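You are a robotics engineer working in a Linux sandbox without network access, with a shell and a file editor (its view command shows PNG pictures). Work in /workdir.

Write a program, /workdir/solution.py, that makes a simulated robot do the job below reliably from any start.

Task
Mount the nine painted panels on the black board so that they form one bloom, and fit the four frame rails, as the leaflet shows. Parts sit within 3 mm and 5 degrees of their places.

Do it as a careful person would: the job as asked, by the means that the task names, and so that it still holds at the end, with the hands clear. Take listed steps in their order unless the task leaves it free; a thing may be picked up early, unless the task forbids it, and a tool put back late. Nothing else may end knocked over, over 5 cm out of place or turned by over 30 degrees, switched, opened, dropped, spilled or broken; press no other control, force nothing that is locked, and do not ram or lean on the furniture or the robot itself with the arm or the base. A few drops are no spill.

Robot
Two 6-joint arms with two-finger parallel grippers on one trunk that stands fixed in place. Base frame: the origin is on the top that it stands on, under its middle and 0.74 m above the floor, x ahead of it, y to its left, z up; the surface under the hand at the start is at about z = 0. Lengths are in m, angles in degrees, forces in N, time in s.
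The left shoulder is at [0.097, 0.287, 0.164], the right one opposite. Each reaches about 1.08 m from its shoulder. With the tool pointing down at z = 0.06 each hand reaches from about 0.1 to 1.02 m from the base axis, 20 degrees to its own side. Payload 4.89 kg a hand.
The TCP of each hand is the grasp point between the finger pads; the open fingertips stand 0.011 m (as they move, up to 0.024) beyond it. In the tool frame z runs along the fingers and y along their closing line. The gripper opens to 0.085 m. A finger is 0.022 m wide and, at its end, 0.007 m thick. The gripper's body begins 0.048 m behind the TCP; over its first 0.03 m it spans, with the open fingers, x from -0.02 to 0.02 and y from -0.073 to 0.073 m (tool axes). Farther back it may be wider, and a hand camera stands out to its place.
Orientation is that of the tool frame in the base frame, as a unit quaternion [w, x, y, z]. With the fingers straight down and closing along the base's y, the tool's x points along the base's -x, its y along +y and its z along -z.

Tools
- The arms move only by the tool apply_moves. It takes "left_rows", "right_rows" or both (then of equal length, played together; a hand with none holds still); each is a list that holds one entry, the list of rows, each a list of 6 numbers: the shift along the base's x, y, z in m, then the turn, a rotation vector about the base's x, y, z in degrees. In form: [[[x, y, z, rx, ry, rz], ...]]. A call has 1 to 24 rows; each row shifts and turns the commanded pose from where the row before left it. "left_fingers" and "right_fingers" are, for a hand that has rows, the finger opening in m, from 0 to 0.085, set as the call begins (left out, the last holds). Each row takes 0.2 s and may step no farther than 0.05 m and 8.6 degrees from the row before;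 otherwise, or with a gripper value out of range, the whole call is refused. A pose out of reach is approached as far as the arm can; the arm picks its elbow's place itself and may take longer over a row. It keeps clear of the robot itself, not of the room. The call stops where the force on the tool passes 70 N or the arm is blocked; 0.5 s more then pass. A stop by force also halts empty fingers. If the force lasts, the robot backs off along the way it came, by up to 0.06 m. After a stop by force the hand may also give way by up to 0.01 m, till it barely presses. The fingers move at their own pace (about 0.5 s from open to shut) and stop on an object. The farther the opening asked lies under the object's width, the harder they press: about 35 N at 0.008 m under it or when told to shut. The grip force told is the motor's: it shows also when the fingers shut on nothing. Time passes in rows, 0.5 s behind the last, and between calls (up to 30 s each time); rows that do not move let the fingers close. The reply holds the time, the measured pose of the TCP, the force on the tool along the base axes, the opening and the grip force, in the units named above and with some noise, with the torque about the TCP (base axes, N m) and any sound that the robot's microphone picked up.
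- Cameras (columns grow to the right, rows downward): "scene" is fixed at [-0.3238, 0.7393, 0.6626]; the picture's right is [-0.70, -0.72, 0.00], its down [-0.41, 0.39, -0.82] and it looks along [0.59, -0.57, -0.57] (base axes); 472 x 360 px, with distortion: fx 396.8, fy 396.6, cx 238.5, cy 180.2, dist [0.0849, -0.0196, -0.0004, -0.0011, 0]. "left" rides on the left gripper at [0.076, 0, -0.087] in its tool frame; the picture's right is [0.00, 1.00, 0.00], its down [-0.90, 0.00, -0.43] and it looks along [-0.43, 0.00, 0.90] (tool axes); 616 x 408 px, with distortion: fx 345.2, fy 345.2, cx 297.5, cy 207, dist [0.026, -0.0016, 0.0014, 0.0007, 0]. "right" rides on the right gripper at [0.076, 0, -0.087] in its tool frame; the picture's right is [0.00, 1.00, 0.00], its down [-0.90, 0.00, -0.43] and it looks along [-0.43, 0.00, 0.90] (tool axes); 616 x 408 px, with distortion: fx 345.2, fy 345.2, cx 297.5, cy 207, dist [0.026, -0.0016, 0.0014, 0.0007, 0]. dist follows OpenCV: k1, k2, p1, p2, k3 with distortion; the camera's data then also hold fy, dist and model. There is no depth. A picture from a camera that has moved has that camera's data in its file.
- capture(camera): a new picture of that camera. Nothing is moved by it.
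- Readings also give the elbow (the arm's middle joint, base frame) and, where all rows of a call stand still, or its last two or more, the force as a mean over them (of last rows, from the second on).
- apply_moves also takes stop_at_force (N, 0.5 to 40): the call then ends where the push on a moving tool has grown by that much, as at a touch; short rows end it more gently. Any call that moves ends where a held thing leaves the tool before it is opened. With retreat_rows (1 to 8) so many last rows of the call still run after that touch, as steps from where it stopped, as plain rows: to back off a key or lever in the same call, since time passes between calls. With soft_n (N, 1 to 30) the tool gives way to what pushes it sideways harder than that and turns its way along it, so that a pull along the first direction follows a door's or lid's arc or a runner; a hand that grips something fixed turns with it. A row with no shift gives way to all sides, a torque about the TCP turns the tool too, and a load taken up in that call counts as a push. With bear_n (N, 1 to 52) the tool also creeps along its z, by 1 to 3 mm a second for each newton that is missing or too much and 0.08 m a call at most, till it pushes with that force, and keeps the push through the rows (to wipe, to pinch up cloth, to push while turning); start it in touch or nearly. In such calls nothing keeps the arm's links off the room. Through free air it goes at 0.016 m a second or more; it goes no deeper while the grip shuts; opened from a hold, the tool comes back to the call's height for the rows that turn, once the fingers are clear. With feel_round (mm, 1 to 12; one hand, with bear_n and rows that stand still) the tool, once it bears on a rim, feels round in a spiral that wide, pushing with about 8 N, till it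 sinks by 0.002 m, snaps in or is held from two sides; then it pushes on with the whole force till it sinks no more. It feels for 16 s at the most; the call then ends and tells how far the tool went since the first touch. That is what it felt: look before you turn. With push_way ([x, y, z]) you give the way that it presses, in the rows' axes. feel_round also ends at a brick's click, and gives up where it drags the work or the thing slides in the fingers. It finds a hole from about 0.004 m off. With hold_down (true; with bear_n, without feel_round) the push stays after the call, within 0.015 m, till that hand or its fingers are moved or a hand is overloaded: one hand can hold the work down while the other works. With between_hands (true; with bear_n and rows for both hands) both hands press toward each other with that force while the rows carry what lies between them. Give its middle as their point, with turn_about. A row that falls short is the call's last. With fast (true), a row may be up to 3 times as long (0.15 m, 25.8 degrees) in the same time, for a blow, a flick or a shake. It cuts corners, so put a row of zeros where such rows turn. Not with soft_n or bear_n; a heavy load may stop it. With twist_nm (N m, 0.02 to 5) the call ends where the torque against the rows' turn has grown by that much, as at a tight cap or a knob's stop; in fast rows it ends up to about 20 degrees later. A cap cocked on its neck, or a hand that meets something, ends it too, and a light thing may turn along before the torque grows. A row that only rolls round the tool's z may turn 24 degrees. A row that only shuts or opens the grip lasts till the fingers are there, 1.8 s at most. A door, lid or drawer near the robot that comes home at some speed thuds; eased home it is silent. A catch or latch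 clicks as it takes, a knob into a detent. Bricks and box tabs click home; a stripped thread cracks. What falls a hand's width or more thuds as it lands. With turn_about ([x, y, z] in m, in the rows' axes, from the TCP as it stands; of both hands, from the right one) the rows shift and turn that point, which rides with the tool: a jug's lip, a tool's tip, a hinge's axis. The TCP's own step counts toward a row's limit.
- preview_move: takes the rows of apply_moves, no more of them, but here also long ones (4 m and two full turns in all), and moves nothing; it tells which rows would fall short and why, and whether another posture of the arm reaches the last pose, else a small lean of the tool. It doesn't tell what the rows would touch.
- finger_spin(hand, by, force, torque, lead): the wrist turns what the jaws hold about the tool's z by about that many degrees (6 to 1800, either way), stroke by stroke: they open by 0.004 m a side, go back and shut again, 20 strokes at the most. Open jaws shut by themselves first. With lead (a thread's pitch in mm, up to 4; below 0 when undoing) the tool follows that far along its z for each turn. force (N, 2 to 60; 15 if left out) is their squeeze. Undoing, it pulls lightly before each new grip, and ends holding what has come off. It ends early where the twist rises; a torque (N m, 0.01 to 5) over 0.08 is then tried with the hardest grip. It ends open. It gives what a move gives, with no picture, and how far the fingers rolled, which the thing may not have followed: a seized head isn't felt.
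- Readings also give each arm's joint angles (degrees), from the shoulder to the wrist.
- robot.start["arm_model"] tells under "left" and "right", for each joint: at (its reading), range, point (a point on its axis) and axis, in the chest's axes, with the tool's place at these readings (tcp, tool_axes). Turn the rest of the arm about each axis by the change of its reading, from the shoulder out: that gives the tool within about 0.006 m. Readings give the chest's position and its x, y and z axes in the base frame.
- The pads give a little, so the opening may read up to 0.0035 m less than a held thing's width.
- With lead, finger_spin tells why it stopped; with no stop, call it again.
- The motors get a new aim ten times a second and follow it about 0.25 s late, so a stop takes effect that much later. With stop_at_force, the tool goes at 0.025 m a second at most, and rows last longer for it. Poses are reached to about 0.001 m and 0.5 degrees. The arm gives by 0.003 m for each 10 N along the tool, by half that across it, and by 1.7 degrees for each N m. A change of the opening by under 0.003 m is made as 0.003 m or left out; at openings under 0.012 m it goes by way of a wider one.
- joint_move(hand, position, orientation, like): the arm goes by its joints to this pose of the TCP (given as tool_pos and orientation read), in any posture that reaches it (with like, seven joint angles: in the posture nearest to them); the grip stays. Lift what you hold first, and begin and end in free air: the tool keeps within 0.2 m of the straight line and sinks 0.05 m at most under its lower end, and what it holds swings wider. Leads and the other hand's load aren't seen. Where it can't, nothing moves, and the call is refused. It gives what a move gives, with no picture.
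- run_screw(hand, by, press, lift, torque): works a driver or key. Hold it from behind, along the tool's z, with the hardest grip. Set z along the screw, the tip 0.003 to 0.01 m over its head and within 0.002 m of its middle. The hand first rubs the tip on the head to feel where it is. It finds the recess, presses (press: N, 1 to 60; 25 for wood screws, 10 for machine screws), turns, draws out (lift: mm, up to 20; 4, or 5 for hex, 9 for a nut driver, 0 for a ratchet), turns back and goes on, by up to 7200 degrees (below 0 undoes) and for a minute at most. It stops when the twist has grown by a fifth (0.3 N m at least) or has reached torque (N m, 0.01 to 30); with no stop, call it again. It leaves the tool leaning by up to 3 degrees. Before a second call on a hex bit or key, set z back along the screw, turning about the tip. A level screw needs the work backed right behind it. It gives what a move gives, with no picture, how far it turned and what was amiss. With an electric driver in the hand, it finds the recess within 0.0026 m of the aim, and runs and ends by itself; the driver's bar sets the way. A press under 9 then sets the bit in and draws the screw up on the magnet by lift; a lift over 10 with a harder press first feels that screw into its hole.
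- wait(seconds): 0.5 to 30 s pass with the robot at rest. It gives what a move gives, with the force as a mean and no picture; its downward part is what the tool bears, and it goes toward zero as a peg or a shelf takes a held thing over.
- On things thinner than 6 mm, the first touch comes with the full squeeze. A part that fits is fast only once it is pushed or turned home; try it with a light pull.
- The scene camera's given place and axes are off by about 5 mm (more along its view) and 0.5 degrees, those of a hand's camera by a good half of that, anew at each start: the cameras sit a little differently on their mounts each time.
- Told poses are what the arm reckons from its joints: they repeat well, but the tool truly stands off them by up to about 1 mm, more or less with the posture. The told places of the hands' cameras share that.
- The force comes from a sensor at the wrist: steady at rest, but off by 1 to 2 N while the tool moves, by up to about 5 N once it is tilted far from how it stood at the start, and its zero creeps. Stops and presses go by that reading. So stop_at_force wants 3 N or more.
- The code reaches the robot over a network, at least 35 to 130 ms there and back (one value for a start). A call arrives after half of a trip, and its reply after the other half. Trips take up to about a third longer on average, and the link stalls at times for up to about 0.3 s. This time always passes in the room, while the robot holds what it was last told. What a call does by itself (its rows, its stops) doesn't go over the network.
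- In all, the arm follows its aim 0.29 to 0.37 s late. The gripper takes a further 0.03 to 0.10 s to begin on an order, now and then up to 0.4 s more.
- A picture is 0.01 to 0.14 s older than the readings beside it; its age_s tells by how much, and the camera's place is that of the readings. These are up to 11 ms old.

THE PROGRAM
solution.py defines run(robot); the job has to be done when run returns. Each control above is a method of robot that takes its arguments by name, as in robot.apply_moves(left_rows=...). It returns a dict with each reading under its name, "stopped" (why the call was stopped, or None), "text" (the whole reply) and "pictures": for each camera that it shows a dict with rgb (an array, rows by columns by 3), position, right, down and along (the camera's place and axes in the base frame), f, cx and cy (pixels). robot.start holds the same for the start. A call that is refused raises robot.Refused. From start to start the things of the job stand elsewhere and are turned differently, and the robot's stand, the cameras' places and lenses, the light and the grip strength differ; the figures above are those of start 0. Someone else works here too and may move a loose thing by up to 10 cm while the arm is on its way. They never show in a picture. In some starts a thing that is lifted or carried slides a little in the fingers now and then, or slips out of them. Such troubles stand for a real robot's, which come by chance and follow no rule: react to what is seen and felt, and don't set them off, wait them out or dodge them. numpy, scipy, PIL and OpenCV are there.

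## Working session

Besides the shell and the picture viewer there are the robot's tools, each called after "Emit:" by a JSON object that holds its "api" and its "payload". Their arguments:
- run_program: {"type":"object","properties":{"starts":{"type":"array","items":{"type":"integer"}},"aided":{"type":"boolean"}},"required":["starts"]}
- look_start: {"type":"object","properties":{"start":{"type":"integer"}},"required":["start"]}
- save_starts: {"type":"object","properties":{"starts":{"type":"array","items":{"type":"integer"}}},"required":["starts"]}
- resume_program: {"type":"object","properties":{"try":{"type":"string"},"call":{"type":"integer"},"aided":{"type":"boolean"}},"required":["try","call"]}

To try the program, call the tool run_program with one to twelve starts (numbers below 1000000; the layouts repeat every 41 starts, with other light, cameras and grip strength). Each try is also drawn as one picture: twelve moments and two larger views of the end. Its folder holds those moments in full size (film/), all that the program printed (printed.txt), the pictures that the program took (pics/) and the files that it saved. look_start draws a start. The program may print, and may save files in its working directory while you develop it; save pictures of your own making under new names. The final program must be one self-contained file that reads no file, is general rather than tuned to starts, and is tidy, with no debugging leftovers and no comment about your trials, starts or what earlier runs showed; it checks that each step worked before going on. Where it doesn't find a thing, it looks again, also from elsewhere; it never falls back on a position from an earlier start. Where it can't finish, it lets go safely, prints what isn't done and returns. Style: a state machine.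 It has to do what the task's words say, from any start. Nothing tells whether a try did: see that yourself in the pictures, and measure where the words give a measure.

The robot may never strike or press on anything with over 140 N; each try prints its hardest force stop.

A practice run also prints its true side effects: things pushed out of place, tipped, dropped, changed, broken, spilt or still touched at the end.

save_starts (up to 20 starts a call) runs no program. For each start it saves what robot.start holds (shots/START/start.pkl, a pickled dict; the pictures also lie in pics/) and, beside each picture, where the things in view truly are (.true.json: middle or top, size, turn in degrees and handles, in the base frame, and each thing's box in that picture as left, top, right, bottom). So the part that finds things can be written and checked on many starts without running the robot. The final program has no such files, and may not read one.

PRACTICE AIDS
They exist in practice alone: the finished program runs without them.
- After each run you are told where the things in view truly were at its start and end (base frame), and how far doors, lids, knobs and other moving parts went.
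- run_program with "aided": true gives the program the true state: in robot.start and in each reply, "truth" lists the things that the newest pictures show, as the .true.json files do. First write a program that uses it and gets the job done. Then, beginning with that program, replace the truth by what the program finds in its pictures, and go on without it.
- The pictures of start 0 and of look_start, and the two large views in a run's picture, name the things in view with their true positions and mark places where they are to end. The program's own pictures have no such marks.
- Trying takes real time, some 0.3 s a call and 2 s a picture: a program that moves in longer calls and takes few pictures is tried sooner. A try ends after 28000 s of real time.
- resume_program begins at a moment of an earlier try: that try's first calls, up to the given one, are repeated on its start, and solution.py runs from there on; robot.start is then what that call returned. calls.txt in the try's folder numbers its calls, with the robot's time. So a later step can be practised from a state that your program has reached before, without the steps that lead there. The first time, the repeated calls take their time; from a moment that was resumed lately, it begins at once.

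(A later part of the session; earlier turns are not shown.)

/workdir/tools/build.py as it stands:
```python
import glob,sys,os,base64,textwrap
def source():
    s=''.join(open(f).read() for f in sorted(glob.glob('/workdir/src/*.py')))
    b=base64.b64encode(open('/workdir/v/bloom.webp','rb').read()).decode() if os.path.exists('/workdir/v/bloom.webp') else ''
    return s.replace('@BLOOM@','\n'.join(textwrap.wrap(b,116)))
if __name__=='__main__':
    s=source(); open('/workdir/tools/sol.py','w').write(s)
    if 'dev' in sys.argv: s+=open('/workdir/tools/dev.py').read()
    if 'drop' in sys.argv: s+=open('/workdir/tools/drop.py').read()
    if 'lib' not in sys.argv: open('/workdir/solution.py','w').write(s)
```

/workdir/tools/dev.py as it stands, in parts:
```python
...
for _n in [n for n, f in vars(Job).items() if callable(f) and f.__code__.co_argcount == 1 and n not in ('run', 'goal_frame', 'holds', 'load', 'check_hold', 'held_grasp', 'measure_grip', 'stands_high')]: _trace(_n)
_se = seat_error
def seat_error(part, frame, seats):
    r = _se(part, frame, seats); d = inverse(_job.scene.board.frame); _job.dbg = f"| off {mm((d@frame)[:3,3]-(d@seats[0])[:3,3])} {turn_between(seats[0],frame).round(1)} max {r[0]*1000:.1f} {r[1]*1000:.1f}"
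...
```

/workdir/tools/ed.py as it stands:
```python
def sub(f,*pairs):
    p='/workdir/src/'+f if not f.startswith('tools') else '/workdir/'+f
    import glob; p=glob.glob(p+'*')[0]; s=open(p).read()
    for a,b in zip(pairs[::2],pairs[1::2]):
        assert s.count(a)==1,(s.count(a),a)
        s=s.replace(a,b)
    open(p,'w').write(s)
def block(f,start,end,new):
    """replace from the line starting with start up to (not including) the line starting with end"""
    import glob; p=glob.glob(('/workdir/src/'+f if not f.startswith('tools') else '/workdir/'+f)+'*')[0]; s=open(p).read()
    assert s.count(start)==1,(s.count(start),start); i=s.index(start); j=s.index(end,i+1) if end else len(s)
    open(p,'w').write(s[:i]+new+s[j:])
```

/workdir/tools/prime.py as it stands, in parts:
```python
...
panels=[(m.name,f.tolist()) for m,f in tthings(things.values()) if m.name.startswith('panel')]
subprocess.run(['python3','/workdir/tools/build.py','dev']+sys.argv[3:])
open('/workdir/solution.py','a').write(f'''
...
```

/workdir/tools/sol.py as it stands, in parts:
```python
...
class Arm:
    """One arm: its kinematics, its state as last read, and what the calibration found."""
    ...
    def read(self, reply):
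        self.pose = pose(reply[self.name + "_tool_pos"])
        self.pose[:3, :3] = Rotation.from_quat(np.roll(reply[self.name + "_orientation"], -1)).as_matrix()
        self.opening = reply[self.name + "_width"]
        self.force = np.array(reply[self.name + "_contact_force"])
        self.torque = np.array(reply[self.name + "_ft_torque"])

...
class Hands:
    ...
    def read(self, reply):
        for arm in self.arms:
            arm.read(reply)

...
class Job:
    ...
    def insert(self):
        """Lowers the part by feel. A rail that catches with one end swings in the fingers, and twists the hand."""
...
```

```bash
cd /workdir && cat > /tmp/e.py <<'E'
import sys; sys.path.insert(0,'/workdir/tools')
from ed import *
sub('d','''        self.force = np.array(reply[self.name + "_contact_force"])\n''','')
E
python3 /tmp/e.py && python3 - <<'E'
p='/workdir/tools/dev.py'; s=open(p).read()
s=s.replace("_se = seat_error\n","""_rd = Arm.read
def _read(a, reply):
    _rd(a, reply); a.force = np.array(reply[a.name + '_contact_force'])
Arm.read = _read
_se = seat_error
""")
open(p,'w').write(s)
E
python3 tools/build.py dev; grep -n "\.force" tools/fake.py tools/prime.py tools/tipped.py | head
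```

```text
(no output)
```

Emit:
{"api": "run_program", "payload": {"starts": [656,658,662,663,666,668,669,670,672,674,675,677], "aided": true}}

```text
start 656: the program ran to its end; ended at 682 s after 449 calls; force stops 0; side effects: none; picture: runs/035_start656/film.png
truly, at the start (base frame, m): painted panel middle [0.26, 0.517, 0.009], turned -77.0 degrees; painted panel middle [0.437, 0.055, 0.009], turned -148.0 degrees; painted panel middle [0.438, 0.24, 0.009], turned -113.0 degrees; painted panel middle [0.179, 0.354, 0.009], turned 140.0 degrees; painted panel middle [0.406, 0.388, 0.009], turned -149.0 degrees; painted panel middle [0.335, 0.333, 0.009], turned 120.0 degrees; painted panel middle [0.441, 0.129, 0.009], turned -111.0 degrees; short frame rail middle [0.339, -0.081, 0.011], turned -1.0 degrees; long frame rail middle [0.375, -0.168, 0.011], turned 0.0 degrees; short frame rail middle [0.351, -0.302, 0.011], turned -4.0 degrees; long frame rail middle [0.212, -0.21, 0.011], turned -5.0 degrees; framing leaflet middle [0.607, 0.139, 0.133], turned -94.0 degrees; back board middle [0.282, 0.08, 0.016], turned -90.0 degrees
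truly, at the end (base frame, m): painted panel middle [0.338, 0.144, 0.018], turned -90.0 degrees; painted panel middle [0.338, 0.085, 0.018], turned -90.0 degrees; painted panel middle [0.338, 0.019, 0.018], turned -89.0 degrees; painted panel middle [0.278, 0.144, 0.018], turned -90.0 degrees; painted panel middle [0.278, 0.085, 0.018], turned -90.0 degrees; painted panel middle [0.278, 0.019, 0.018], turned -90.0 degrees; painted panel middle [0.222, 0.144, 0.018], turned -90.0 degrees; painted panel middle [0.222, 0.084, 0.018], turned -90.0 degrees; painted panel middle [0.222, 0.019, 0.018], turned -90.0 degrees; short frame rail middle [0.282, -0.026, 0.02], turned 0.0 degrees; long frame rail middle [0.381, 0.08, 0.02], turned 90.0 degrees; short frame rail middle [0.283, 0.185, 0.02], turned 0.0 degrees; long frame rail middle [0.184, 0.079, 0.02], turned -90.0 degrees; back board middle [0.283, 0.079, 0.016], turned -90.0 degrees; framing leaflet middle [0.607, 0.139, 0.133], turned -94.0 degrees
449 calls 682.2 s; misses 0 presses 0 | grasp: the fingers did not close on panel 5 / All panels and rails are seated.

start 658: the program ran to its end; ended at 755 s after 445 calls; force stops 0; side effects: none; picture: runs/035_start658/film.png
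truly, at the start (base frame, m): painted panel middle [0.499, -0.179, 0.009], turned 87.0 degrees; painted panel middle [0.155, 0.342, 0.009], turned -103.0 degrees; painted panel middle [0.462, 0.304, 0.009], turned -125.0 degrees; painted panel middle [0.243, 0.298, 0.009], turned -166.0 degrees; painted panel middle [0.3, 0.167, 0.009], turned -138.0 degrees; painted panel middle [0.386, 0.23, 0.009], turned 85.0 degrees; painted panel middle [0.371, 0.309, 0.009], turned 111.0 degrees; short frame rail middle [0.297, -0.25, 0.011], turned 1.0 degrees; long frame rail middle [0.362, -0.302, 0.011], turned 4.0 degrees; short frame rail middle [0.347, -0.355, 0.011], turned 177.0 degrees; long frame rail middle [0.359, -0.44, 0.011], turned 173.0 degrees; framing leaflet middle [0.66, -0.062, 0.133], turned -84.0 degrees; back board middle [0.332, -0.07, 0.016], turned -90.0 degrees; poured clock face middle [0.337, -0.53, 0.034], turned -70.0 degrees; clock leaflet middle [0.646, -0.75, 0.133], turned -90.0 degrees
truly, at the end (base frame, m): painted panel middle [0.388, -0.005, 0.018], turned -90.0 degrees; painted panel middle [0.388, -0.065, 0.018], turned -90.0 degrees; painted panel middle [0.388, -0.13, 0.018], turned -89.0 degrees; painted panel middle [0.327, -0.006, 0.018], turned -90.0 degrees; painted panel middle [0.327, -0.065, 0.018], turned -90.0 degrees; painted panel middle [0.328, -0.13, 0.018], turned -90.0 degrees; painted panel middle [0.271, -0.006, 0.018], turned -90.0 degrees; painted panel middle [0.272, -0.066, 0.018], turned -90.0 degrees; painted panel middle [0.273, -0.131, 0.018], turned -90.0 degrees; short frame rail middle [0.333, -0.176, 0.02], turned 0.0 degrees; long frame rail middle [0.431, -0.071, 0.02], turned 90.0 degrees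; short frame rail middle [0.332, 0.035, 0.02], turned -180.0 degrees; long frame rail middle [0.234, -0.071, 0.02], turned 90.0 degrees; back board middle [0.332, -0.071, 0.016], turned -90.0 degrees; framing leaflet middle [0.66, -0.062, 0.133], turned -84.0 degrees
445 calls 755.4 s; misses 0 presses 0 | All panels and rails are seated.

start 662: the program ran to its end; ended at 720 s after 436 calls; force stops 0; side effects: none; picture: runs/035_start662/film.png
truly, at the start (base frame, m): painted panel middle [0.022, 0.268, 0.009], turned -80.0 degrees; painted panel middle [0.161, 0.053, 0.009], turned 164.0 degrees; painted panel middle [0.413, 0.487, 0.009], turned -73.0 degrees; painted panel middle [0.145, 0.27, 0.009], turned -101.0 degrees; painted panel middle [0.415, 0.234, 0.009], turned 88.0 degrees; painted panel middle [0.327, 0.427, 0.009], turned -131.0 degrees; painted panel middle [0.212, 0.278, 0.009], turned 89.0 degrees; painted panel middle [0.294, 0.229, 0.009], turned -32.0 degrees; painted panel middle [0.53, 0.312, 0.009], turned -151.0 degrees; short frame rail middle [0.318, -0.151, 0.011], turned 5.0 degrees; long frame rail middle [0.349, -0.202, 0.011], turned 3.0 degrees; short frame rail middle [0.312, -0.255, 0.011], turned 2.0 degrees; long frame rail middle [0.332, -0.295, 0.011], turned 0.0 degrees; framing leaflet middle [0.628, 0.006, 0.133], turned -88.0 degrees; back board middle [0.332, 0.03, 0.016], turned -90.0 degrees
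truly, at the end (base frame, m): painted panel middle [0.388, 0.094, 0.018], turned -90.0 degrees; painted panel middle [0.388, 0.034, 0.018], turned -90.0 degrees; painted panel middle [0.388, -0.03, 0.018], turned -89.0 degrees; painted panel middle [0.328, 0.094, 0.018], turned -90.0 degrees; painted panel middle [0.328, 0.034, 0.018], turned -90.0 degrees; painted panel middle [0.327, -0.03, 0.018], turned -90.0 degrees; painted panel middle [0.272, 0.094, 0.018], turned -91.0 degrees; painted panel middle [0.272, 0.034, 0.018], turned -90.0 degrees; painted panel middle [0.272, -0.031, 0.018], turned -91.0 degrees; short frame rail middle [0.333, -0.076, 0.02], turned 0.0 degrees; long frame rail middle [0.431, 0.029, 0.02], turned 90.0 degrees; short frame rail middle [0.333, 0.135, 0.02], turned 0.0 degrees; long frame rail middle [0.234, 0.029, 0.02], turned 90.0 degrees; back board middle [0.333, 0.029, 0.016], turned -90.0 degrees; framing leaflet middle [0.628, 0.006, 0.133], turned -88.0 degrees
436 calls 720.2 s; misses 0 presses 0 | All panels and rails are seated.

start 663: the program ran to its end; ended at 744 s after 468 calls; force stops 0; side effects: none; picture: runs/035_start663/film.png
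truly, at the start (base frame, m): painted panel middle [0.461, 0.21, 0.009], turned -86.0 degrees; painted panel middle [0.222, 0.457, 0.009], turned -7.0 degrees; painted panel middle [0.114, 0.11, 0.009], turned 19.0 degrees; painted panel middle [0.404, 0.329, 0.009], turned -126.0 degrees; painted panel middle [0.157, 0.218, 0.009], turned -169.0 degrees; painted panel middle [0.56, 0.294, 0.009], turned -149.0 degrees; painted panel middle [0.42, 0.429, 0.009], turned 153.0 degrees; painted panel middle [0.243, 0.26, 0.009], turned -143.0 degrees; painted panel middle [0.512, 0.084, 0.009], turned 95.0 degrees; short frame rail middle [0.342, -0.133, 0.011], turned 8.0 degrees; long frame rail middle [0.322, -0.195, 0.011], turned 174.0 degrees; short frame rail middle [0.341, -0.245, 0.011], turned 2.0 degrees; long frame rail middle [0.326, -0.291, 0.011], turned 3.0 degrees; framing leaflet middle [0.649, 0.013, 0.133], turned -88.0 degrees; back board middle [0.332, 0.03, 0.016], turned -90.0 degrees
truly, at the end (base frame, m): painted panel middle [0.387, 0.095, 0.018], turned -90.0 degrees; painted panel middle [0.388, 0.035, 0.018], turned -90.0 degrees; painted panel middle [0.388, -0.03, 0.018], turned -90.0 degrees; painted panel middle [0.327, 0.094, 0.018], turned -90.0 degrees; painted panel middle [0.327, 0.035, 0.018], turned -90.0 degrees; painted panel middle [0.328, -0.03, 0.018], turned -90.0 degrees; painted panel middle [0.272, 0.094, 0.018], turned -91.0 degrees; painted panel middle [0.272, 0.034, 0.018], turned -90.0 degrees; painted panel middle [0.273, -0.031, 0.018], turned -90.0 degrees; short frame rail middle [0.333, -0.076, 0.02], turned 0.0 degrees; long frame rail middle [0.234, 0.028, 0.02], turned -90.0 degrees; short frame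 rail middle [0.332, 0.135, 0.02], turned 0.0 degrees; long frame rail middle [0.431, 0.03, 0.02], turned 90.0 degrees; back board middle [0.332, 0.029, 0.016], turned -90.0 degrees; poured clock face middle [0.337, -0.43, 0.034], turned -70.0 degrees; drying puck middle [0.337, -0.43, 0.015], turned -90.0 degrees
468 calls 743.8 s; misses 1 presses 0 | grasp: the fingers did not close on panel 7 / All panels and rails are seated.

start 666: the program ran to its end; ended at 763 s after 464 calls; force stops 0; side effects: none; picture: runs/035_start666/film.png
truly, at the start (base frame, m): painted panel middle [0.432, 0.318, 0.009], turned 48.0 degrees; painted panel middle [0.287, 0.575, 0.009], turned 112.0 degrees; painted panel middle [0.451, 0.426, 0.009], turned -111.0 degrees; painted panel middle [0.204, 0.297, 0.009], turned -100.0 degrees; painted panel middle [0.344, 0.292, 0.009], turned -175.0 degrees; painted panel middle [0.221, 0.44, 0.009], turned -13.0 degrees; painted panel middle [0.429, 0.567, 0.009], turned -7.0 degrees; painted panel middle [0.506, 0.153, 0.009], turned 38.0 degrees; painted panel middle [0.329, 0.42, 0.009], turned -119.0 degrees; short frame rail middle [0.368, -0.039, 0.011], turned 3.0 degrees; long frame rail middle [0.425, -0.094, 0.011], turned -6.0 degrees; short frame rail middle [0.247, -0.151, 0.011], turned -6.0 degrees; long frame rail middle [0.226, -0.247, 0.011], turned 176.0 degrees; framing leaflet middle [0.675, 0.207, 0.133], turned -88.0 degrees; back board middle [0.332, 0.13, 0.016], turned -90.0 degrees
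truly, at the end (base frame, m): painted panel middle [0.388, 0.195, 0.018], turned -90.0 degrees; painted panel middle [0.388, 0.134, 0.018], turned -90.0 degrees; painted panel middle [0.388, 0.07, 0.018], turned -90.0 degrees; painted panel middle [0.328, 0.194, 0.018], turned -90.0 degrees; painted panel middle [0.328, 0.134, 0.018], turned -90.0 degrees; painted panel middle [0.327, 0.069, 0.018], turned -90.0 degrees; painted panel middle [0.272, 0.194, 0.018], turned -89.0 degrees; painted panel middle [0.272, 0.134, 0.018], turned -90.0 degrees; painted panel middle [0.272, 0.07, 0.018], turned -90.0 degrees; short frame rail middle [0.333, 0.024, 0.02], turned 0.0 degrees; long frame rail middle [0.43, 0.13, 0.02], turned -90.0 degrees; short frame rail middle [0.332, 0.235, 0.02], turned 0.0 degrees; long frame rail middle [0.234, 0.129, 0.02], turned 90.0 degrees; back board middle [0.333, 0.129, 0.016], turned -90.0 degrees; framing leaflet middle [0.675, 0.207, 0.133], turned -88.0 degrees
464 calls 763.1 s; misses 0 presses 0 | grasp: the fingers did not close on panel 1 / All panels and rails are seated.

start 668: the program ran to its end; ended at 754 s after 450 calls; force stops 0; side effects: none; picture: runs/035_start668/film.png
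truly, at the start (base frame, m): painted panel middle [0.361, 0.161, 0.009], turned -4.0 degrees; painted panel middle [0.207, 0.23, 0.009], turned -169.0 degrees; painted panel middle [0.464, 0.334, 0.009], turned 130.0 degrees; painted panel middle [0.371, 0.346, 0.009], turned -99.0 degrees; painted panel middle [0.229, 0.366, 0.009], turned -113.0 degrees; painted panel middle [0.335, 0.261, 0.009], turned 35.0 degrees; painted panel middle [0.475, 0.108, 0.009], turned -120.0 degrees; painted panel middle [0.44, 0.229, 0.009], turned 85.0 degrees; painted panel middle [0.479, 0.025, 0.009], turned -68.0 degrees; short frame rail middle [0.246, -0.217, 0.011], turned 1.0 degrees; long frame rail middle [0.354, -0.294, 0.011], turned 2.0 degrees; short frame rail middle [0.415, -0.338, 0.011], turned 4.0 degrees; long frame rail middle [0.451, -0.41, 0.011], turned -13.0 degrees; framing leaflet middle [0.654, -0.07, 0.133], turned -95.0 degrees; clock leaflet middle [0.646, -0.75, 0.133], turned -90.0 degrees; back board middle [0.332, -0.07, 0.016], turned -90.0 degrees
truly, at the end (base frame, m): painted panel middle [0.388, -0.006, 0.018], turned -90.0 degrees; painted panel middle [0.388, -0.066, 0.018], turned -90.0 degrees; painted panel middle [0.387, -0.131, 0.018], turned -90.0 degrees; painted panel middle [0.327, -0.006, 0.018], turned -90.0 degrees; painted panel middle [0.327, -0.066, 0.018], turned -90.0 degrees; painted panel middle [0.327, -0.131, 0.018], turned -90.0 degrees; painted panel middle [0.272, -0.006, 0.018], turned -88.0 degrees; painted panel middle [0.272, -0.066, 0.018], turned -90.0 degrees; painted panel middle [0.271, -0.13, 0.018], turned -90.0 degrees; short frame rail middle [0.332, -0.176, 0.02], turned 0.0 degrees; long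 frame rail middle [0.431, -0.071, 0.02], turned 90.0 degrees; short frame rail middle [0.333, 0.035, 0.02], turned 0.0 degrees; long frame rail middle [0.234, -0.071, 0.02], turned -90.0 degrees; back board middle [0.333, -0.071, 0.016], turned -90.0 degrees; framing leaflet middle [0.654, -0.07, 0.133], turned -95.0 degrees
450 calls 753.3 s; misses 0 presses 0 | All panels and rails are seated.

start 669: the program ran to its end; ended at 761 s after 457 calls; force stops 0; side effects: none; picture: runs/035_start669/film.png
truly, at the start (base frame, m): painted panel middle [0.393, 0.413, 0.009], turned 8.0 degrees; painted panel middle [0.287, 0.467, 0.009], turned -3.0 degrees; painted panel middle [0.21, 0.299, 0.009], turned -133.0 degrees; painted panel middle [0.489, 0.381, 0.009], turned -11.0 degrees; painted panel middle [0.233, 0.384, 0.009], turned -20.0 degrees; painted panel middle [0.49, 0.169, 0.009], turned -92.0 degrees; painted panel middle [0.505, 0.264, 0.009], turned -116.0 degrees; painted panel middle [0.122, 0.176, 0.009], turned 34.0 degrees; short frame rail middle [0.254, -0.052, 0.011], turned -3.0 degrees; long frame rail middle [0.318, -0.099, 0.011], turned -2.0 degrees; short frame rail middle [0.314, -0.146, 0.011], turned 1.0 degrees; long frame rail middle [0.157, -0.209, 0.011], turned -167.0 degrees; framing leaflet middle [0.668, 0.09, 0.133], turned -91.0 degrees; back board middle [0.332, 0.13, 0.016], turned -90.0 degrees
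truly, at the end (base frame, m): painted panel middle [0.387, 0.195, 0.018], turned -90.0 degrees; painted panel middle [0.387, 0.135, 0.018], turned -90.0 degrees; painted panel middle [0.388, 0.07, 0.018], turned -90.0 degrees; painted panel middle [0.327, 0.195, 0.018], turned -89.0 degrees; painted panel middle [0.327, 0.135, 0.018], turned -90.0 degrees; painted panel middle [0.327, 0.071, 0.018], turned -90.0 degrees; painted panel middle [0.272, 0.195, 0.018], turned -89.0 degrees; painted panel middle [0.272, 0.135, 0.018], turned -90.0 degrees; painted panel middle [0.273, 0.07, 0.018], turned -90.0 degrees; short frame rail middle [0.333, 0.025, 0.02], turned 0.0 degrees; long frame rail middle [0.234, 0.13, 0.02], turned -90.0 degrees; short frame rail middle [0.332, 0.235, 0.02], turned 0.0 degrees; long frame rail middle [0.43, 0.131, 0.02], turned -90.0 degrees; back board middle [0.332, 0.13, 0.016], turned -90.0 degrees; framing leaflet middle [0.668, 0.09, 0.133], turned -91.0 degrees
457 calls 760.4 s; misses 0 presses 0 | All panels and rails are seated.

start 670: the program ran to its end; ended at 714 s after 443 calls; force stops 0; side effects: none; picture: runs/035_start670/film.png
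truly, at the start (base frame, m): painted panel middle [0.16, 0.072, 0.009], turned 80.0 degrees; painted panel middle [0.17, 0.325, 0.009], turned 167.0 degrees; painted panel middle [0.381, 0.214, 0.009], turned 25.0 degrees; painted panel middle [0.252, 0.241, 0.009], turned -37.0 degrees; painted panel middle [0.491, 0.19, 0.009], turned 77.0 degrees; painted panel middle [0.415, 0.316, 0.009], turned -149.0 degrees; painted panel middle [0.146, 0.191, 0.009], turned 134.0 degrees; painted panel middle [0.445, 0.412, 0.009], turned -133.0 degrees; painted panel middle [0.516, 0.321, 0.009], turned 88.0 degrees; short frame rail middle [0.371, -0.134, 0.011], turned -7.0 degrees; long frame rail middle [0.466, -0.193, 0.011], turned 6.0 degrees; short frame rail middle [0.254, -0.246, 0.011], turned -4.0 degrees; long frame rail middle [0.367, -0.326, 0.011], turned 170.0 degrees; framing leaflet middle [0.657, 0.067, 0.133], turned -90.0 degrees; poured clock face middle [0.337, -0.43, 0.034], turned -70.0 degrees; drying puck middle [0.337, -0.43, 0.015], turned -90.0 degrees
truly, at the end (base frame, m): painted panel middle [0.388, 0.095, 0.018], turned -90.0 degrees; painted panel middle [0.388, 0.035, 0.018], turned -90.0 degrees; painted panel middle [0.388, -0.03, 0.018], turned -90.0 degrees; painted panel middle [0.327, 0.095, 0.018], turned -90.0 degrees; painted panel middle [0.328, 0.035, 0.018], turned -90.0 degrees; painted panel middle [0.327, -0.03, 0.018], turned -90.0 degrees; painted panel middle [0.272, 0.095, 0.018], turned -92.0 degrees; painted panel middle [0.273, 0.035, 0.018], turned -90.0 degrees; painted panel middle [0.272, -0.03, 0.018], turned -90.0 degrees; short frame rail middle [0.333, -0.075, 0.02], turned 0.0 degrees; long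 frame rail middle [0.431, 0.03, 0.02], turned 90.0 degrees; short frame rail middle [0.333, 0.135, 0.02], turned 0.0 degrees; long frame rail middle [0.235, 0.03, 0.02], turned -90.0 degrees; back board middle [0.333, 0.03, 0.016], turned -90.0 degrees; framing leaflet middle [0.657, 0.067, 0.133], turned -90.0 degrees
443 calls 713.9 s; misses 1 presses 0 | All panels and rails are seated.

start 672: the program ran to its end; ended at 706 s after 445 calls; force stops 0; side effects: none; picture: runs/035_start672/film.png
truly, at the start (base frame, m): painted panel middle [0.454, 0.32, 0.009], turned -78.0 degrees; painted panel middle [0.292, 0.238, 0.009], turned -64.0 degrees; painted panel middle [0.296, 0.319, 0.009], turned -51.0 degrees; painted panel middle [0.442, 0.186, 0.009], turned -99.0 degrees; painted panel middle [0.419, 0.458, 0.009], turned -61.0 degrees; painted panel middle [0.324, 0.403, 0.009], turned -47.0 degrees; painted panel middle [0.204, 0.335, 0.009], turned 61.0 degrees; short frame rail middle [0.203, -0.138, 0.011], turned 4.0 degrees; long frame rail middle [0.234, -0.208, 0.011], turned 2.0 degrees; short frame rail middle [0.24, -0.262, 0.011], turned 0.0 degrees; long frame rail middle [0.396, -0.322, 0.011], turned 12.0 degrees; framing leaflet middle [0.608, 0.135, 0.133], turned -86.0 degrees; back board middle [0.282, 0.03, 0.016], turned -90.0 degrees
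truly, at the end (base frame, m): painted panel middle [0.337, 0.094, 0.018], turned -90.0 degrees; painted panel middle [0.337, 0.034, 0.018], turned -90.0 degrees; painted panel middle [0.336, -0.031, 0.018], turned -90.0 degrees; painted panel middle [0.277, 0.095, 0.018], turned -90.0 degrees; painted panel middle [0.277, 0.035, 0.018], turned -90.0 degrees; painted panel middle [0.276, -0.03, 0.018], turned -90.0 degrees; painted panel middle [0.222, 0.094, 0.018], turned -89.0 degrees; painted panel middle [0.221, 0.035, 0.018], turned -91.0 degrees; painted panel middle [0.221, -0.03, 0.018], turned -90.0 degrees; short frame rail middle [0.281, -0.076, 0.02], turned 0.0 degrees; long frame rail middle [0.183, 0.03, 0.02], turned 90.0 degrees; short frame rail middle [0.282, 0.135, 0.02], turned 0.0 degrees; long frame rail middle [0.38, 0.029, 0.02], turned 90.0 degrees; back board middle [0.282, 0.029, 0.016], turned -90.0 degrees; framing leaflet middle [0.608, 0.135, 0.133], turned -86.0 degrees
445 calls 705.6 s; misses 0 presses 0 | All panels and rails are seated.

start 674: the program ran to its end; ended at 771 s after 497 calls; force stops 0; side effects: none; picture: runs/035_start674/film.png
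truly, at the start (base frame, m): painted panel middle [0.38, 0.092, 0.009], turned -125.0 degrees; painted panel middle [0.397, 0.189, 0.009], turned 122.0 degrees; painted panel middle [0.478, 0.166, 0.009], turned -13.0 degrees; painted panel middle [0.155, 0.306, 0.009], turned -118.0 degrees; painted panel middle [0.188, 0.218, 0.009], turned -93.0 degrees; painted panel middle [0.453, 0.35, 0.009], turned 47.0 degrees; painted panel middle [0.222, 0.116, 0.009], turned 2.0 degrees; painted panel middle [0.475, 0.085, 0.009], turned -81.0 degrees; painted panel middle [0.15, -0.166, 0.009], turned -34.0 degrees; short frame rail middle [0.28, -0.22, 0.011], turned 0.0 degrees; long frame rail middle [0.322, -0.291, 0.011], turned 4.0 degrees; short frame rail middle [0.314, -0.345, 0.011], turned 6.0 degrees; long frame rail middle [0.372, -0.411, 0.011], turned 176.0 degrees; framing leaflet middle [0.664, -0.076, 0.133], turned -91.0 degrees; poured clock face middle [0.337, -0.53, 0.034], turned -70.0 degrees; drying puck middle [0.337, -0.53, 0.015], turned -90.0 degrees
truly, at the end (base frame, m): painted panel middle [0.387, -0.004, 0.018], turned -91.0 degrees; painted panel middle [0.387, -0.065, 0.018], turned -89.0 degrees; painted panel middle [0.388, -0.13, 0.018], turned -90.0 degrees; painted panel middle [0.326, -0.005, 0.018], turned -90.0 degrees; painted panel middle [0.327, -0.065, 0.018], turned -89.0 degrees; painted panel middle [0.327, -0.129, 0.018], turned -90.0 degrees; painted panel middle [0.271, -0.005, 0.018], turned -88.0 degrees; painted panel middle [0.271, -0.065, 0.018], turned -90.0 degrees; painted panel middle [0.272, -0.13, 0.018], turned -90.0 degrees; short frame rail middle [0.333, -0.175, 0.02], turned 0.0 degrees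; long frame rail middle [0.233, -0.071, 0.02], turned 90.0 degrees; short frame rail middle [0.331, 0.035, 0.02], turned 0.0 degrees; long frame rail middle [0.43, -0.069, 0.02], turned 90.0 degrees; back board middle [0.332, -0.07, 0.016], turned -90.0 degrees; framing leaflet middle [0.664, -0.076, 0.133], turned -91.0 degrees
497 calls 770.9 s; misses 0 presses 0 | long rail doesn't sit in its seat / All panels and rails are seated.

start 675: the program ran to its end; ended at 952 s after 507 calls; force stops 0; side effects: none; picture: runs/035_start675/film.png
truly, at the start (base frame, m): painted panel middle [0.133, -0.131, 0.009], turned 26.0 degrees; painted panel middle [0.505, 0.24, 0.009], turned 69.0 degrees; painted panel middle [0.071, 0.215, 0.009], turned 176.0 degrees; painted panel middle [0.494, 0.03, 0.009], turned -171.0 degrees; painted panel middle [0.352, 0.186, 0.009], turned -85.0 degrees; painted panel middle [0.311, 0.404, 0.009], turned 143.0 degrees; painted panel middle [0.506, 0.107, 0.009], turned -40.0 degrees; painted panel middle [0.126, 0.002, 0.009], turned 9.0 degrees; painted panel middle [0.184, 0.251, 0.009], turned 64.0 degrees; short frame rail middle [0.245, -0.259, 0.011], turned -7.0 degrees; long frame rail middle [0.277, -0.312, 0.011], turned -1.0 degrees; short frame rail middle [0.305, -0.384, 0.011], turned 6.0 degrees; long frame rail middle [0.289, -0.444, 0.011], turned -2.0 degrees; framing leaflet middle [0.634, -0.15, 0.133], turned -91.0 degrees; back board middle [0.332, -0.07, 0.016], turned -90.0 degrees; poured clock face middle [0.337, -0.53, 0.034], turned -70.0 degrees
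truly, at the end (base frame, m): painted panel middle [0.387, -0.005, 0.018], turned -90.0 degrees; painted panel middle [0.388, -0.065, 0.018], turned -89.0 degrees; painted panel middle [0.388, -0.13, 0.018], turned -90.0 degrees; painted panel middle [0.327, -0.006, 0.018], turned -90.0 degrees; painted panel middle [0.327, -0.066, 0.018], turned -90.0 degrees; painted panel middle [0.328, -0.131, 0.018], turned -90.0 degrees; painted panel middle [0.271, -0.006, 0.018], turned -89.0 degrees; painted panel middle [0.272, -0.066, 0.018], turned -90.0 degrees; painted panel middle [0.272, -0.131, 0.018], turned -90.0 degrees; short frame rail middle [0.332, -0.176, 0.02], turned 0.0 degrees; long frame rail middle [0.234, -0.071, 0.02], turned 90.0 degrees; short frame rail middle [0.331, 0.035, 0.02], turned 0.0 degrees; long frame rail middle [0.43, -0.07, 0.02], turned -90.0 degrees; back board middle [0.332, -0.071, 0.016], turned -90.0 degrees; framing leaflet middle [0.634, -0.15, 0.133], turned -91.0 degrees
507 calls 951.6 s; misses 1 presses 0 | All panels and rails are seated.

start 677: the program ran to its end; ended at 1009 s after 598 calls; force stops 0; side effects: none; picture: runs/035_start677/film.png
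truly, at the start (base frame, m): painted panel middle [0.308, 0.391, 0.009], turned 1.0 degrees; painted panel middle [0.077, 0.224, 0.009], turned -122.0 degrees; painted panel middle [0.377, 0.174, 0.009], turned -50.0 degrees; painted panel middle [0.25, 0.164, 0.009], turned 0.0 degrees; painted panel middle [0.135, -0.095, 0.009], turned 57.0 degrees; painted panel middle [0.112, 0.083, 0.009], turned -17.0 degrees; painted panel middle [0.368, 0.246, 0.009], turned -169.0 degrees; painted panel middle [0.506, 0.263, 0.009], turned 171.0 degrees; painted panel middle [0.273, 0.306, 0.009], turned 178.0 degrees; short frame rail middle [0.295, -0.246, 0.011], turned 7.0 degrees; long frame rail middle [0.349, -0.307, 0.011], turned 2.0 degrees; short frame rail middle [0.48, -0.103, 0.011], turned 84.0 degrees; long frame rail middle [0.35, -0.372, 0.011], turned 175.0 degrees; framing leaflet middle [0.654, -0.181, 0.133], turned -90.0 degrees; back board middle [0.332, -0.07, 0.016], turned -90.0 degrees
truly, at the end (base frame, m): painted panel middle [0.387, -0.005, 0.018], turned -90.0 degrees; painted panel middle [0.387, -0.065, 0.018], turned -90.0 degrees; painted panel middle [0.387, -0.13, 0.018], turned -90.0 degrees; painted panel middle [0.326, -0.006, 0.018], turned -89.0 degrees; painted panel middle [0.327, -0.065, 0.018], turned -90.0 degrees; painted panel middle [0.328, -0.131, 0.018], turned -90.0 degrees; painted panel middle [0.271, -0.006, 0.018], turned -91.0 degrees; painted panel middle [0.271, -0.066, 0.018], turned -89.0 degrees; painted panel middle [0.272, -0.132, 0.018], turned -90.0 degrees; short frame rail middle [0.333, -0.175, 0.02], turned 0.0 degrees; long frame rail middle [0.43, -0.07, 0.02], turned 91.0 degrees; short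 frame rail middle [0.331, 0.035, 0.02], turned 0.0 degrees; long frame rail middle [0.233, -0.071, 0.02], turned -90.0 degrees; back board middle [0.332, -0.071, 0.016], turned -90.0 degrees; poured clock face middle [0.337, -0.53, 0.034], turned -70.0 degrees; drying puck middle [0.337, -0.53, 0.015], turned -90.0 degrees
598 calls 1008.8 s; misses 0 presses 0 | grasp: the fingers did not close on panel 1 / carry: the left arm did not get through: stopped in row 15 (left hand): the held thing lef / lift: the right arm did not get through: stopped in row 5 (right hand): the held thing lef / carry: the right arm did not get through: stopped in row 6 (right hand): the held thing le / All panels and rails are seated.
```

```bash
cd /workdir; n=$(grep -n "doesn't sit" runs/035_start674/trace.txt | cut -d: -f1); sed -n "$((n-9)),$((n+14))p" runs/035_start674/trace.txt | sed 's/  */ /g' | cut -c1-200; for r in 663 670 675; do echo == $r; grep -B5 -A5 "check_entry>align" runs/035_start$r/trace.txt | sed 's/  */ /g' | cut -c1-200; done
```

```text
 378 544s cpu 0.5 verify>choose left short rail err [-0.1 0.4 -0.7] 0.0 tilt 0.3/0 | off [ 0.3 0.1 -0.7] [-0.3 -0. -0.1] max 0.5 -0.6
 382 544s cpu 0.0 choose>plan near long rail try 1
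 382 544s cpu 0.5 plan>approach left long rail at [ 0.322 -0.29 0.011] w 0.018 tilt 0 cost 1.4 open 0.040 out 0.000 rel 0.0055 SEAT
 382 566s cpu 0.6 approach>grasp err [-0.1 0.2 0.1] -0.3 tilt 0.0/0
 393 571s cpu 0.0 grasp>lift w 0.0180 F [-0.1 -0.2 1. ]
 399 582s cpu 0.8 align>insert B [-0.2 0.2] 0.17 slid [0.2 0.1 0.8] [ 0. -0.7 0.2] rel 0.0055 err [ 0.1 -0.4 -0.3] -0.3 tilt 0.8/1
 403 584s cpu 0.0 insert>work_in dz 8.9 calls 1 F [-0.6 3.4 7.6]
 404 605s cpu 0.0 work_in>check_entry dz -2.6 calls 3 F [13.4 1.6 5.8]
 407 606s cpu 0.6 check_entry>release slid [ 1. 0.4 -0.2] [ 0. 1.5 -0.4] rel 0.0055 | off [-1. 1.2 -1.6] [ 0.5 -0.8 -0.1] max 1.9 -0.5 err [-0.4 0.9 -1.6] 0.1 tilt 1.0/1
long rail doesn't sit in its seat
 413 627s cpu 1.0 verify>choose near long rail err [ 0.1 1.3 -1.2] 0.7 tilt 1.9/3 | off [-1.6 1.3 4.8] [1.9 0.2 1.6] max 5.1 8.6
 422 627s cpu 0.0 choose>plan near long rail try 2
 422 627s cpu 0.6 plan>approach right long rail at [ 0.232 -0.069 0.025] w 0.018 tilt 0 cost 2.2 open 0.040 out 0.000 rel 0.0 SEAT
 422 645s cpu 1.0 approach>grasp err [ 1. 0.6 -0.7] -0.1 tilt 4.7/3
 432 652s cpu 0.0 grasp>lift w 0.0183 F [ 0.5 -1. 0. ]
 438 659s cpu 0.9 align>insert B [-0.5 -0.3] -0.32 slid [-0.4 -0.3 1. ] [ 0.1 -0.1 -0. ] rel 0.0 err [ 0.4 0.1 -1. ] 0.3 tilt 0.1/3
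 442 662s cpu 0.0 insert>work_in dz 2.0 calls 1 F [-0.8 -1.9 8.7]
 443 680s cpu 0.0 work_in>check_entry dz -2.4 calls 3 F [-0.9 -0.7 0.5]
 446 681s cpu 0.7 check_entry>release slid [ 0. -0.1 -1.1] [-0. 0.3 -0.2] rel 0.0 | off [ 1.6 -1.5 -1.3] [0.3 0.6 0.2] max 2.5 -0.6 err [-0. 0.1 -1.3] -0.2 tilt 0.7/0
 451 698s cpu 0.6 verify>choose near long rail err [ 0.4 0.5 -0.5] 0.0 tilt 1.5/0 | off [-0. -0.3 -0.5] [-0. -1.5 -0.1] max 0.6 -0.2
 457 698s cpu 0.0 choose>plan far long rail try 1
 457 698s cpu 0.4 plan>approach right long rail at [ 0.375 -0.411 0.011] w 0.018 tilt 0 cost 1.4 open 0.040 out 0.000 rel 0.0055 SEAT
 457 708s cpu 0.4 approach>grasp err [-0.3 0.1 -0.2] 0.2 tilt 0.0/0
 464 714s cpu 0.0 grasp>lift w 0.0180 F [ 1. -1.1 1. ]
== 663
 114 196s cpu 0.7 align>align B [0.1 0.1] 0.04 slid [ 3.5 -0.2 -3.3] [ 0.1 -28. -0.3] rel 0.0 err [4.1 0.2 3. ] 0.4 tilt 28.4/0
 118 200s cpu 0.7 align>align B [ 0.3 -0.3] -0.01 slid [-3.8 -0.1 7.6] [ 0.1 -0.2 -0. ] rel 0.0 err [ 2.6 -0.3 -4.3] 0.1 tilt 0.2/28
 122 205s cpu 0.7 align>insert B [ 0.3 -0.2] -0.05 slid [-0.1 -0.3 0.2] [-0.1 0.2 0.1] rel 0.0 err [ 2.3 -0.4 -4. ] -0.4 tilt 0.6/29
 126 206s cpu 0.0 insert>work_in dz 8.9 calls 1 F [-3.8 0.8 2.3]
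 127 229s cpu 0.0 work_in>check_entry dz 1.3 calls 3 F [ 2.2 -5.1 10.1]
 130 234s cpu 0.7 check_entry>align slid [-0.4 0.4 -4.2] [-0.1 24.2 0.2] rel 0.0 | off [-10.8 1.4 4.8] [ -0.6 -24. -2.5] max 17.0 12.3 err [ 0. -0.1 -1.2] 0.4 tilt 24.0/25
 134 239s cpu 0.7 align>insert B [-0.2 1. ] -0.18 slid [ 0.2 -0. -0.3] [ 0.2 -2.7 0. ] rel 0.0 err [ 0.5 -0.2 -1. ] -0.1 tilt 21.3/25
 138 241s cpu 0.0 insert>check_entry dz 0.1 calls 1 F [-0.8 1.3 6.3]
 139 242s cpu 0.6 check_entry>release slid [-0.3 -0. 0.7] [-0.1 -0.3 0.1] rel 0.0 | off [-0.5 -0.1 -0.6] [-0.1 0.2 -0.3] max 0.7 -0.5 err [-0.4 -0.3 -1.6] -0.5 tilt 0.2/4
 145 250s cpu 0.4 verify>choose panel 9 err [ 0.3 -0.5 -0.2] -0.2 tilt 0.5/0 | off [-0.2 -0.1 -0.2] [ 0.3 -0.4 -0.1] max 0.3 0.1
 147 250s cpu 0.0 choose>plan panel 3 try 1
== 670
 335 509s cpu 0.6 approach>grasp err [-0.1 -0.2 -0.1] 0.2 tilt 0.0/0
 341 515s cpu 0.0 grasp>lift w 0.0180 F [-0.3 -1.4 0.1]
 347 525s cpu 0.7 align>insert B [0.6 0.6] -0.46 slid [-0.1 0. 0.9] [-0.2 -0.1 0.6] rel 0.0055 err [-0. -0.1 -1.1] -0.3 tilt 0.2/0
 351 526s cpu 0.0 insert>work_in dz 19.3 calls 1 F [-0.6 -1.8 -0.9]
 352 551s cpu 0.0 work_in>check_entry dz -2.1 calls 3 F [-3.9 2.9 4.6]
 355 556s cpu 0.6 check_entry>align slid [ 0.2 -0.3 -0.3] [-0.2 0.4 0.5] rel 0.0055 | off [-2.3 -0.6 -2.2] [0.5 1.1 1.3] max 4.1 -0.1 err [-0. -0.1 -2.2] -0.2 tilt 1.2/0
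 359 560s cpu 0.7 align>insert B [ 0.3 -0.2] 0.46 slid [0. 0.2 0.2] [ 0.1 -0.4 -0.2] rel 0.003 err [ 0. -0.1 -3.1] 0.1 tilt 0.9/1
 363 562s cpu 0.0 insert>check_entry dz 2.7 calls 1 F [-0.5 -1.6 0. ]
 364 564s cpu 0.6 check_entry>release slid [-0.1 0.1 -0.1] [-0. 0.5 -0.1] rel 0.003 | off [0.1 0.4 2.8] [-0.1 0.6 0.2] max 0.9 3.9 err [ 0.4 0.1 -2.2] -0.4 tilt 0.6/1
 370 574s cpu 0.5 verify>choose left short rail err [-0. 0. -0.4] 0.3 tilt 0.2/0 | off [ 0.2 -0.2 -0.4] [-0.1 -0.1 0. ] max 0.3 -0.1
 374 574s cpu 0.0 choose>plan far long rail try 1
== 675
 456 850s cpu 0.4 approach>grasp err [0. 0.6 0. ] -0.1 tilt 0.0/0
 466 856s cpu 0.0 grasp>lift w 0.0181 F [-1. -1. 0.]
 474 872s cpu 0.8 align>insert B [ 1. -0.7] -0.17 slid [-0. -0.2 0.6] [-0. -0.8 0.1] rel 0.0 err [ 0.1 0.4 -0.8] 0.3 tilt 1.0/0
 478 874s cpu 0.0 insert>work_in dz -0.6 calls 1 F [-5.9 -1.3 3.6]
 479 899s cpu 0.0 work_in>check_entry dz -3.5 calls 3 F [-1.8 -0.9 1.9]
 482 902s cpu 0.6 check_entry>align slid [-0.6 -0.5 -1.5] [-0.2 0.8 0.5] rel 0.0 | off [-0.6 2.9 -1.8] [0. 0.3 1. ] max 4.1 -1.7 err [-0.1 -0.2 -1.8] -0.1 tilt 0.3/0
 485 907s cpu 0.8 align>insert B [0.6 0.8] 0.70 slid [-0. 0. -0.7] [ 0. 0.1 -0.1] rel 0.003 err [ 0.3 0.5 -1.4] 0.2 tilt 0.3/0
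 489 910s cpu 0.0 insert>work_in dz 3.4 calls 1 F [-1.8 -1.7 2.1]
 490 929s cpu 0.0 work_in>check_entry dz -2.5 calls 3 F [-0.8 -0.2 0.9]
 493 930s cpu 0.5 check_entry>release slid [ 0.2 -0. -0.6] [-0.1 -0.4 0. ] rel 0.003 | off [ 0.2 -2.2 -2.1] [ 0. -0.2 -0.1] max 2.2 -2.0 err [ 0.3 0.7 -2.1] -0.4 tilt 0.2/0
 498 947s cpu 0.6 verify>choose far long rail err [-0.4 -0.7 -0.6] 0.6 tilt 0.2/0 | off [-0.3 -0.5 -0.6] [ 0.3 -0. -180. ] max 0.7 -0.5
```

```bash
cd /workdir && cat tools/calls.py; python3 tools/calls.py 035_start674 403 414 | cut -c1-260
```

```text
import sys,pickle,glob,numpy as np
np.set_printoptions(precision=1,suppress=True,linewidth=200)
st,log=pickle.load(open(glob.glob(f'/workdir/runs/{sys.argv[1]}*')[0]+'/log.pkl','rb'))
off=int(sys.argv[4]) if len(sys.argv)>4 else 0
for i in range(int(sys.argv[2]),int(sys.argv[3])+1):
    n,kw,e=log[i-1-off]
    h=next((k[:-5] for k in kw if k.endswith('_rows')),None)
    if n=='apply_moves':
        r=np.array(kw[h+'_rows'][0]); print(i,e['time'],h,len(r),r.sum(0)*[1e3,1e3,1e3,1,1,1],{k:(round(v,4) if isinstance(v,float) else v) for k,v in kw.items() if 'rows' not in k},'->',np.array(e[h+'_tool_pos'])*1e3,e[h+'_orientation'],'F',e[h+'_contact_force'],'T',e[h+'_ft_torque'],'w',e[h+'_width'],e[h+'_grasp_force'],(e['stopped'] or '')[:90],[l for l in e['text'].split('\n') if 'sound' in l or 'heard' in l])
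    else: print(i,n,e['text'][:150] if n=='preview_move' else '')
403 581.7 left 3 [ -0.2   0.  -30.    0.1  -0.1   0. ] {} -> [232.5 -27.6  68.2] [-0.004, 0.706, 0.708, 0.005] F [-0.1, 0.1, -0.4] T [0.0, 0.0, 0.03] w 0.018 25.7  []
404 583.8 left 7 [  0.3   0.3 -20.9  -0.1  -0.2   0. ] {'stop_at_force': 10} -> [233.  -27.9  50.7] [0.0, 0.707, 0.708, 0.002] F [-0.6, 3.4, 7.6] T [-0.23, -0.11, -0.03] w 0.018 25.2  []
405 586.7 left 3 [0. 0. 0. 0. 0. 0.] {'bear_n': 8, 'push_way': [0, 0, -1], 'feel_round': 3} -> [233.6 -27.9  40.5] [-0.01, 0.705, 0.709, 0.013] F [0.2, 0.5, 0.6] T [-0.13, 0.02, 0.01] w 0.018 25.8 stopped in row 3 (left hand): it sank and bears again, or is he
406 587.6 left 1 [-0.8  0.6  0.  -1.3  0.  -0.1] {} -> [233.4 -27.2  41.2] [-0.006, 0.706, 0.708, 0.007] F [0.9, -0.1, 0.8] T [0.16, 0.06, -0.01] w 0.018 25.3  []
407 604.9 left 3 [0. 0. 0. 0. 0. 0.] {'bear_n': 8, 'push_way': [0, 0, -1], 'feel_round': 3} -> [232.  -26.7  39.2] [0.009, 0.709, 0.705, 0.004] F [13.4, 1.6, 5.8] T [-0.05, -0.18, 0.25] w 0.018 25.9  []
408 wait 
409 capture 
410 608.9 left 4 [0. 0. 0. 0. 0. 0.] {'left_fingers': 0.0225} -> [231.9 -26.7  39.3] [0.008, 0.709, 0.705, 0.004] F [-2.6, 0.3, -0.3] T [-0.06, -0.09, 0.02] w 0.0217 0.1  []
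411 610.2 left 3 [ 0.  0. 30.  0.  0.  0.] {} -> [227.4 -26.   66.5] [0.003, 0.712, 0.702, 0.002] F [-0.2, 0.1, -0.5] T [-0.02, -0.01, -0.01] w 0.022 0.0  []
412 611.5 left 3 [ 4.5 -0.7  2.8 -0.2 -0.6  0.5] {} -> [231.9 -27.3  68.6] [0.008, 0.709, 0.705, 0.004] F [-0.6, -0.2, -0.1] T [0.02, -0.07, 0.02] w 0.022 0.0  []
413 613.0 left 4 [ 0.  0. 45.  0.  0.  0.] {'left_fingers': 0.085} -> [231.9 -27.3 113.6] [0.008, 0.709, 0.705, 0.004] F [0.1, 0.3, -0.8] T [-0.06, 0.03, 0.0] w 0.0853 0.0  []
414 preview_move every row is in reach
```

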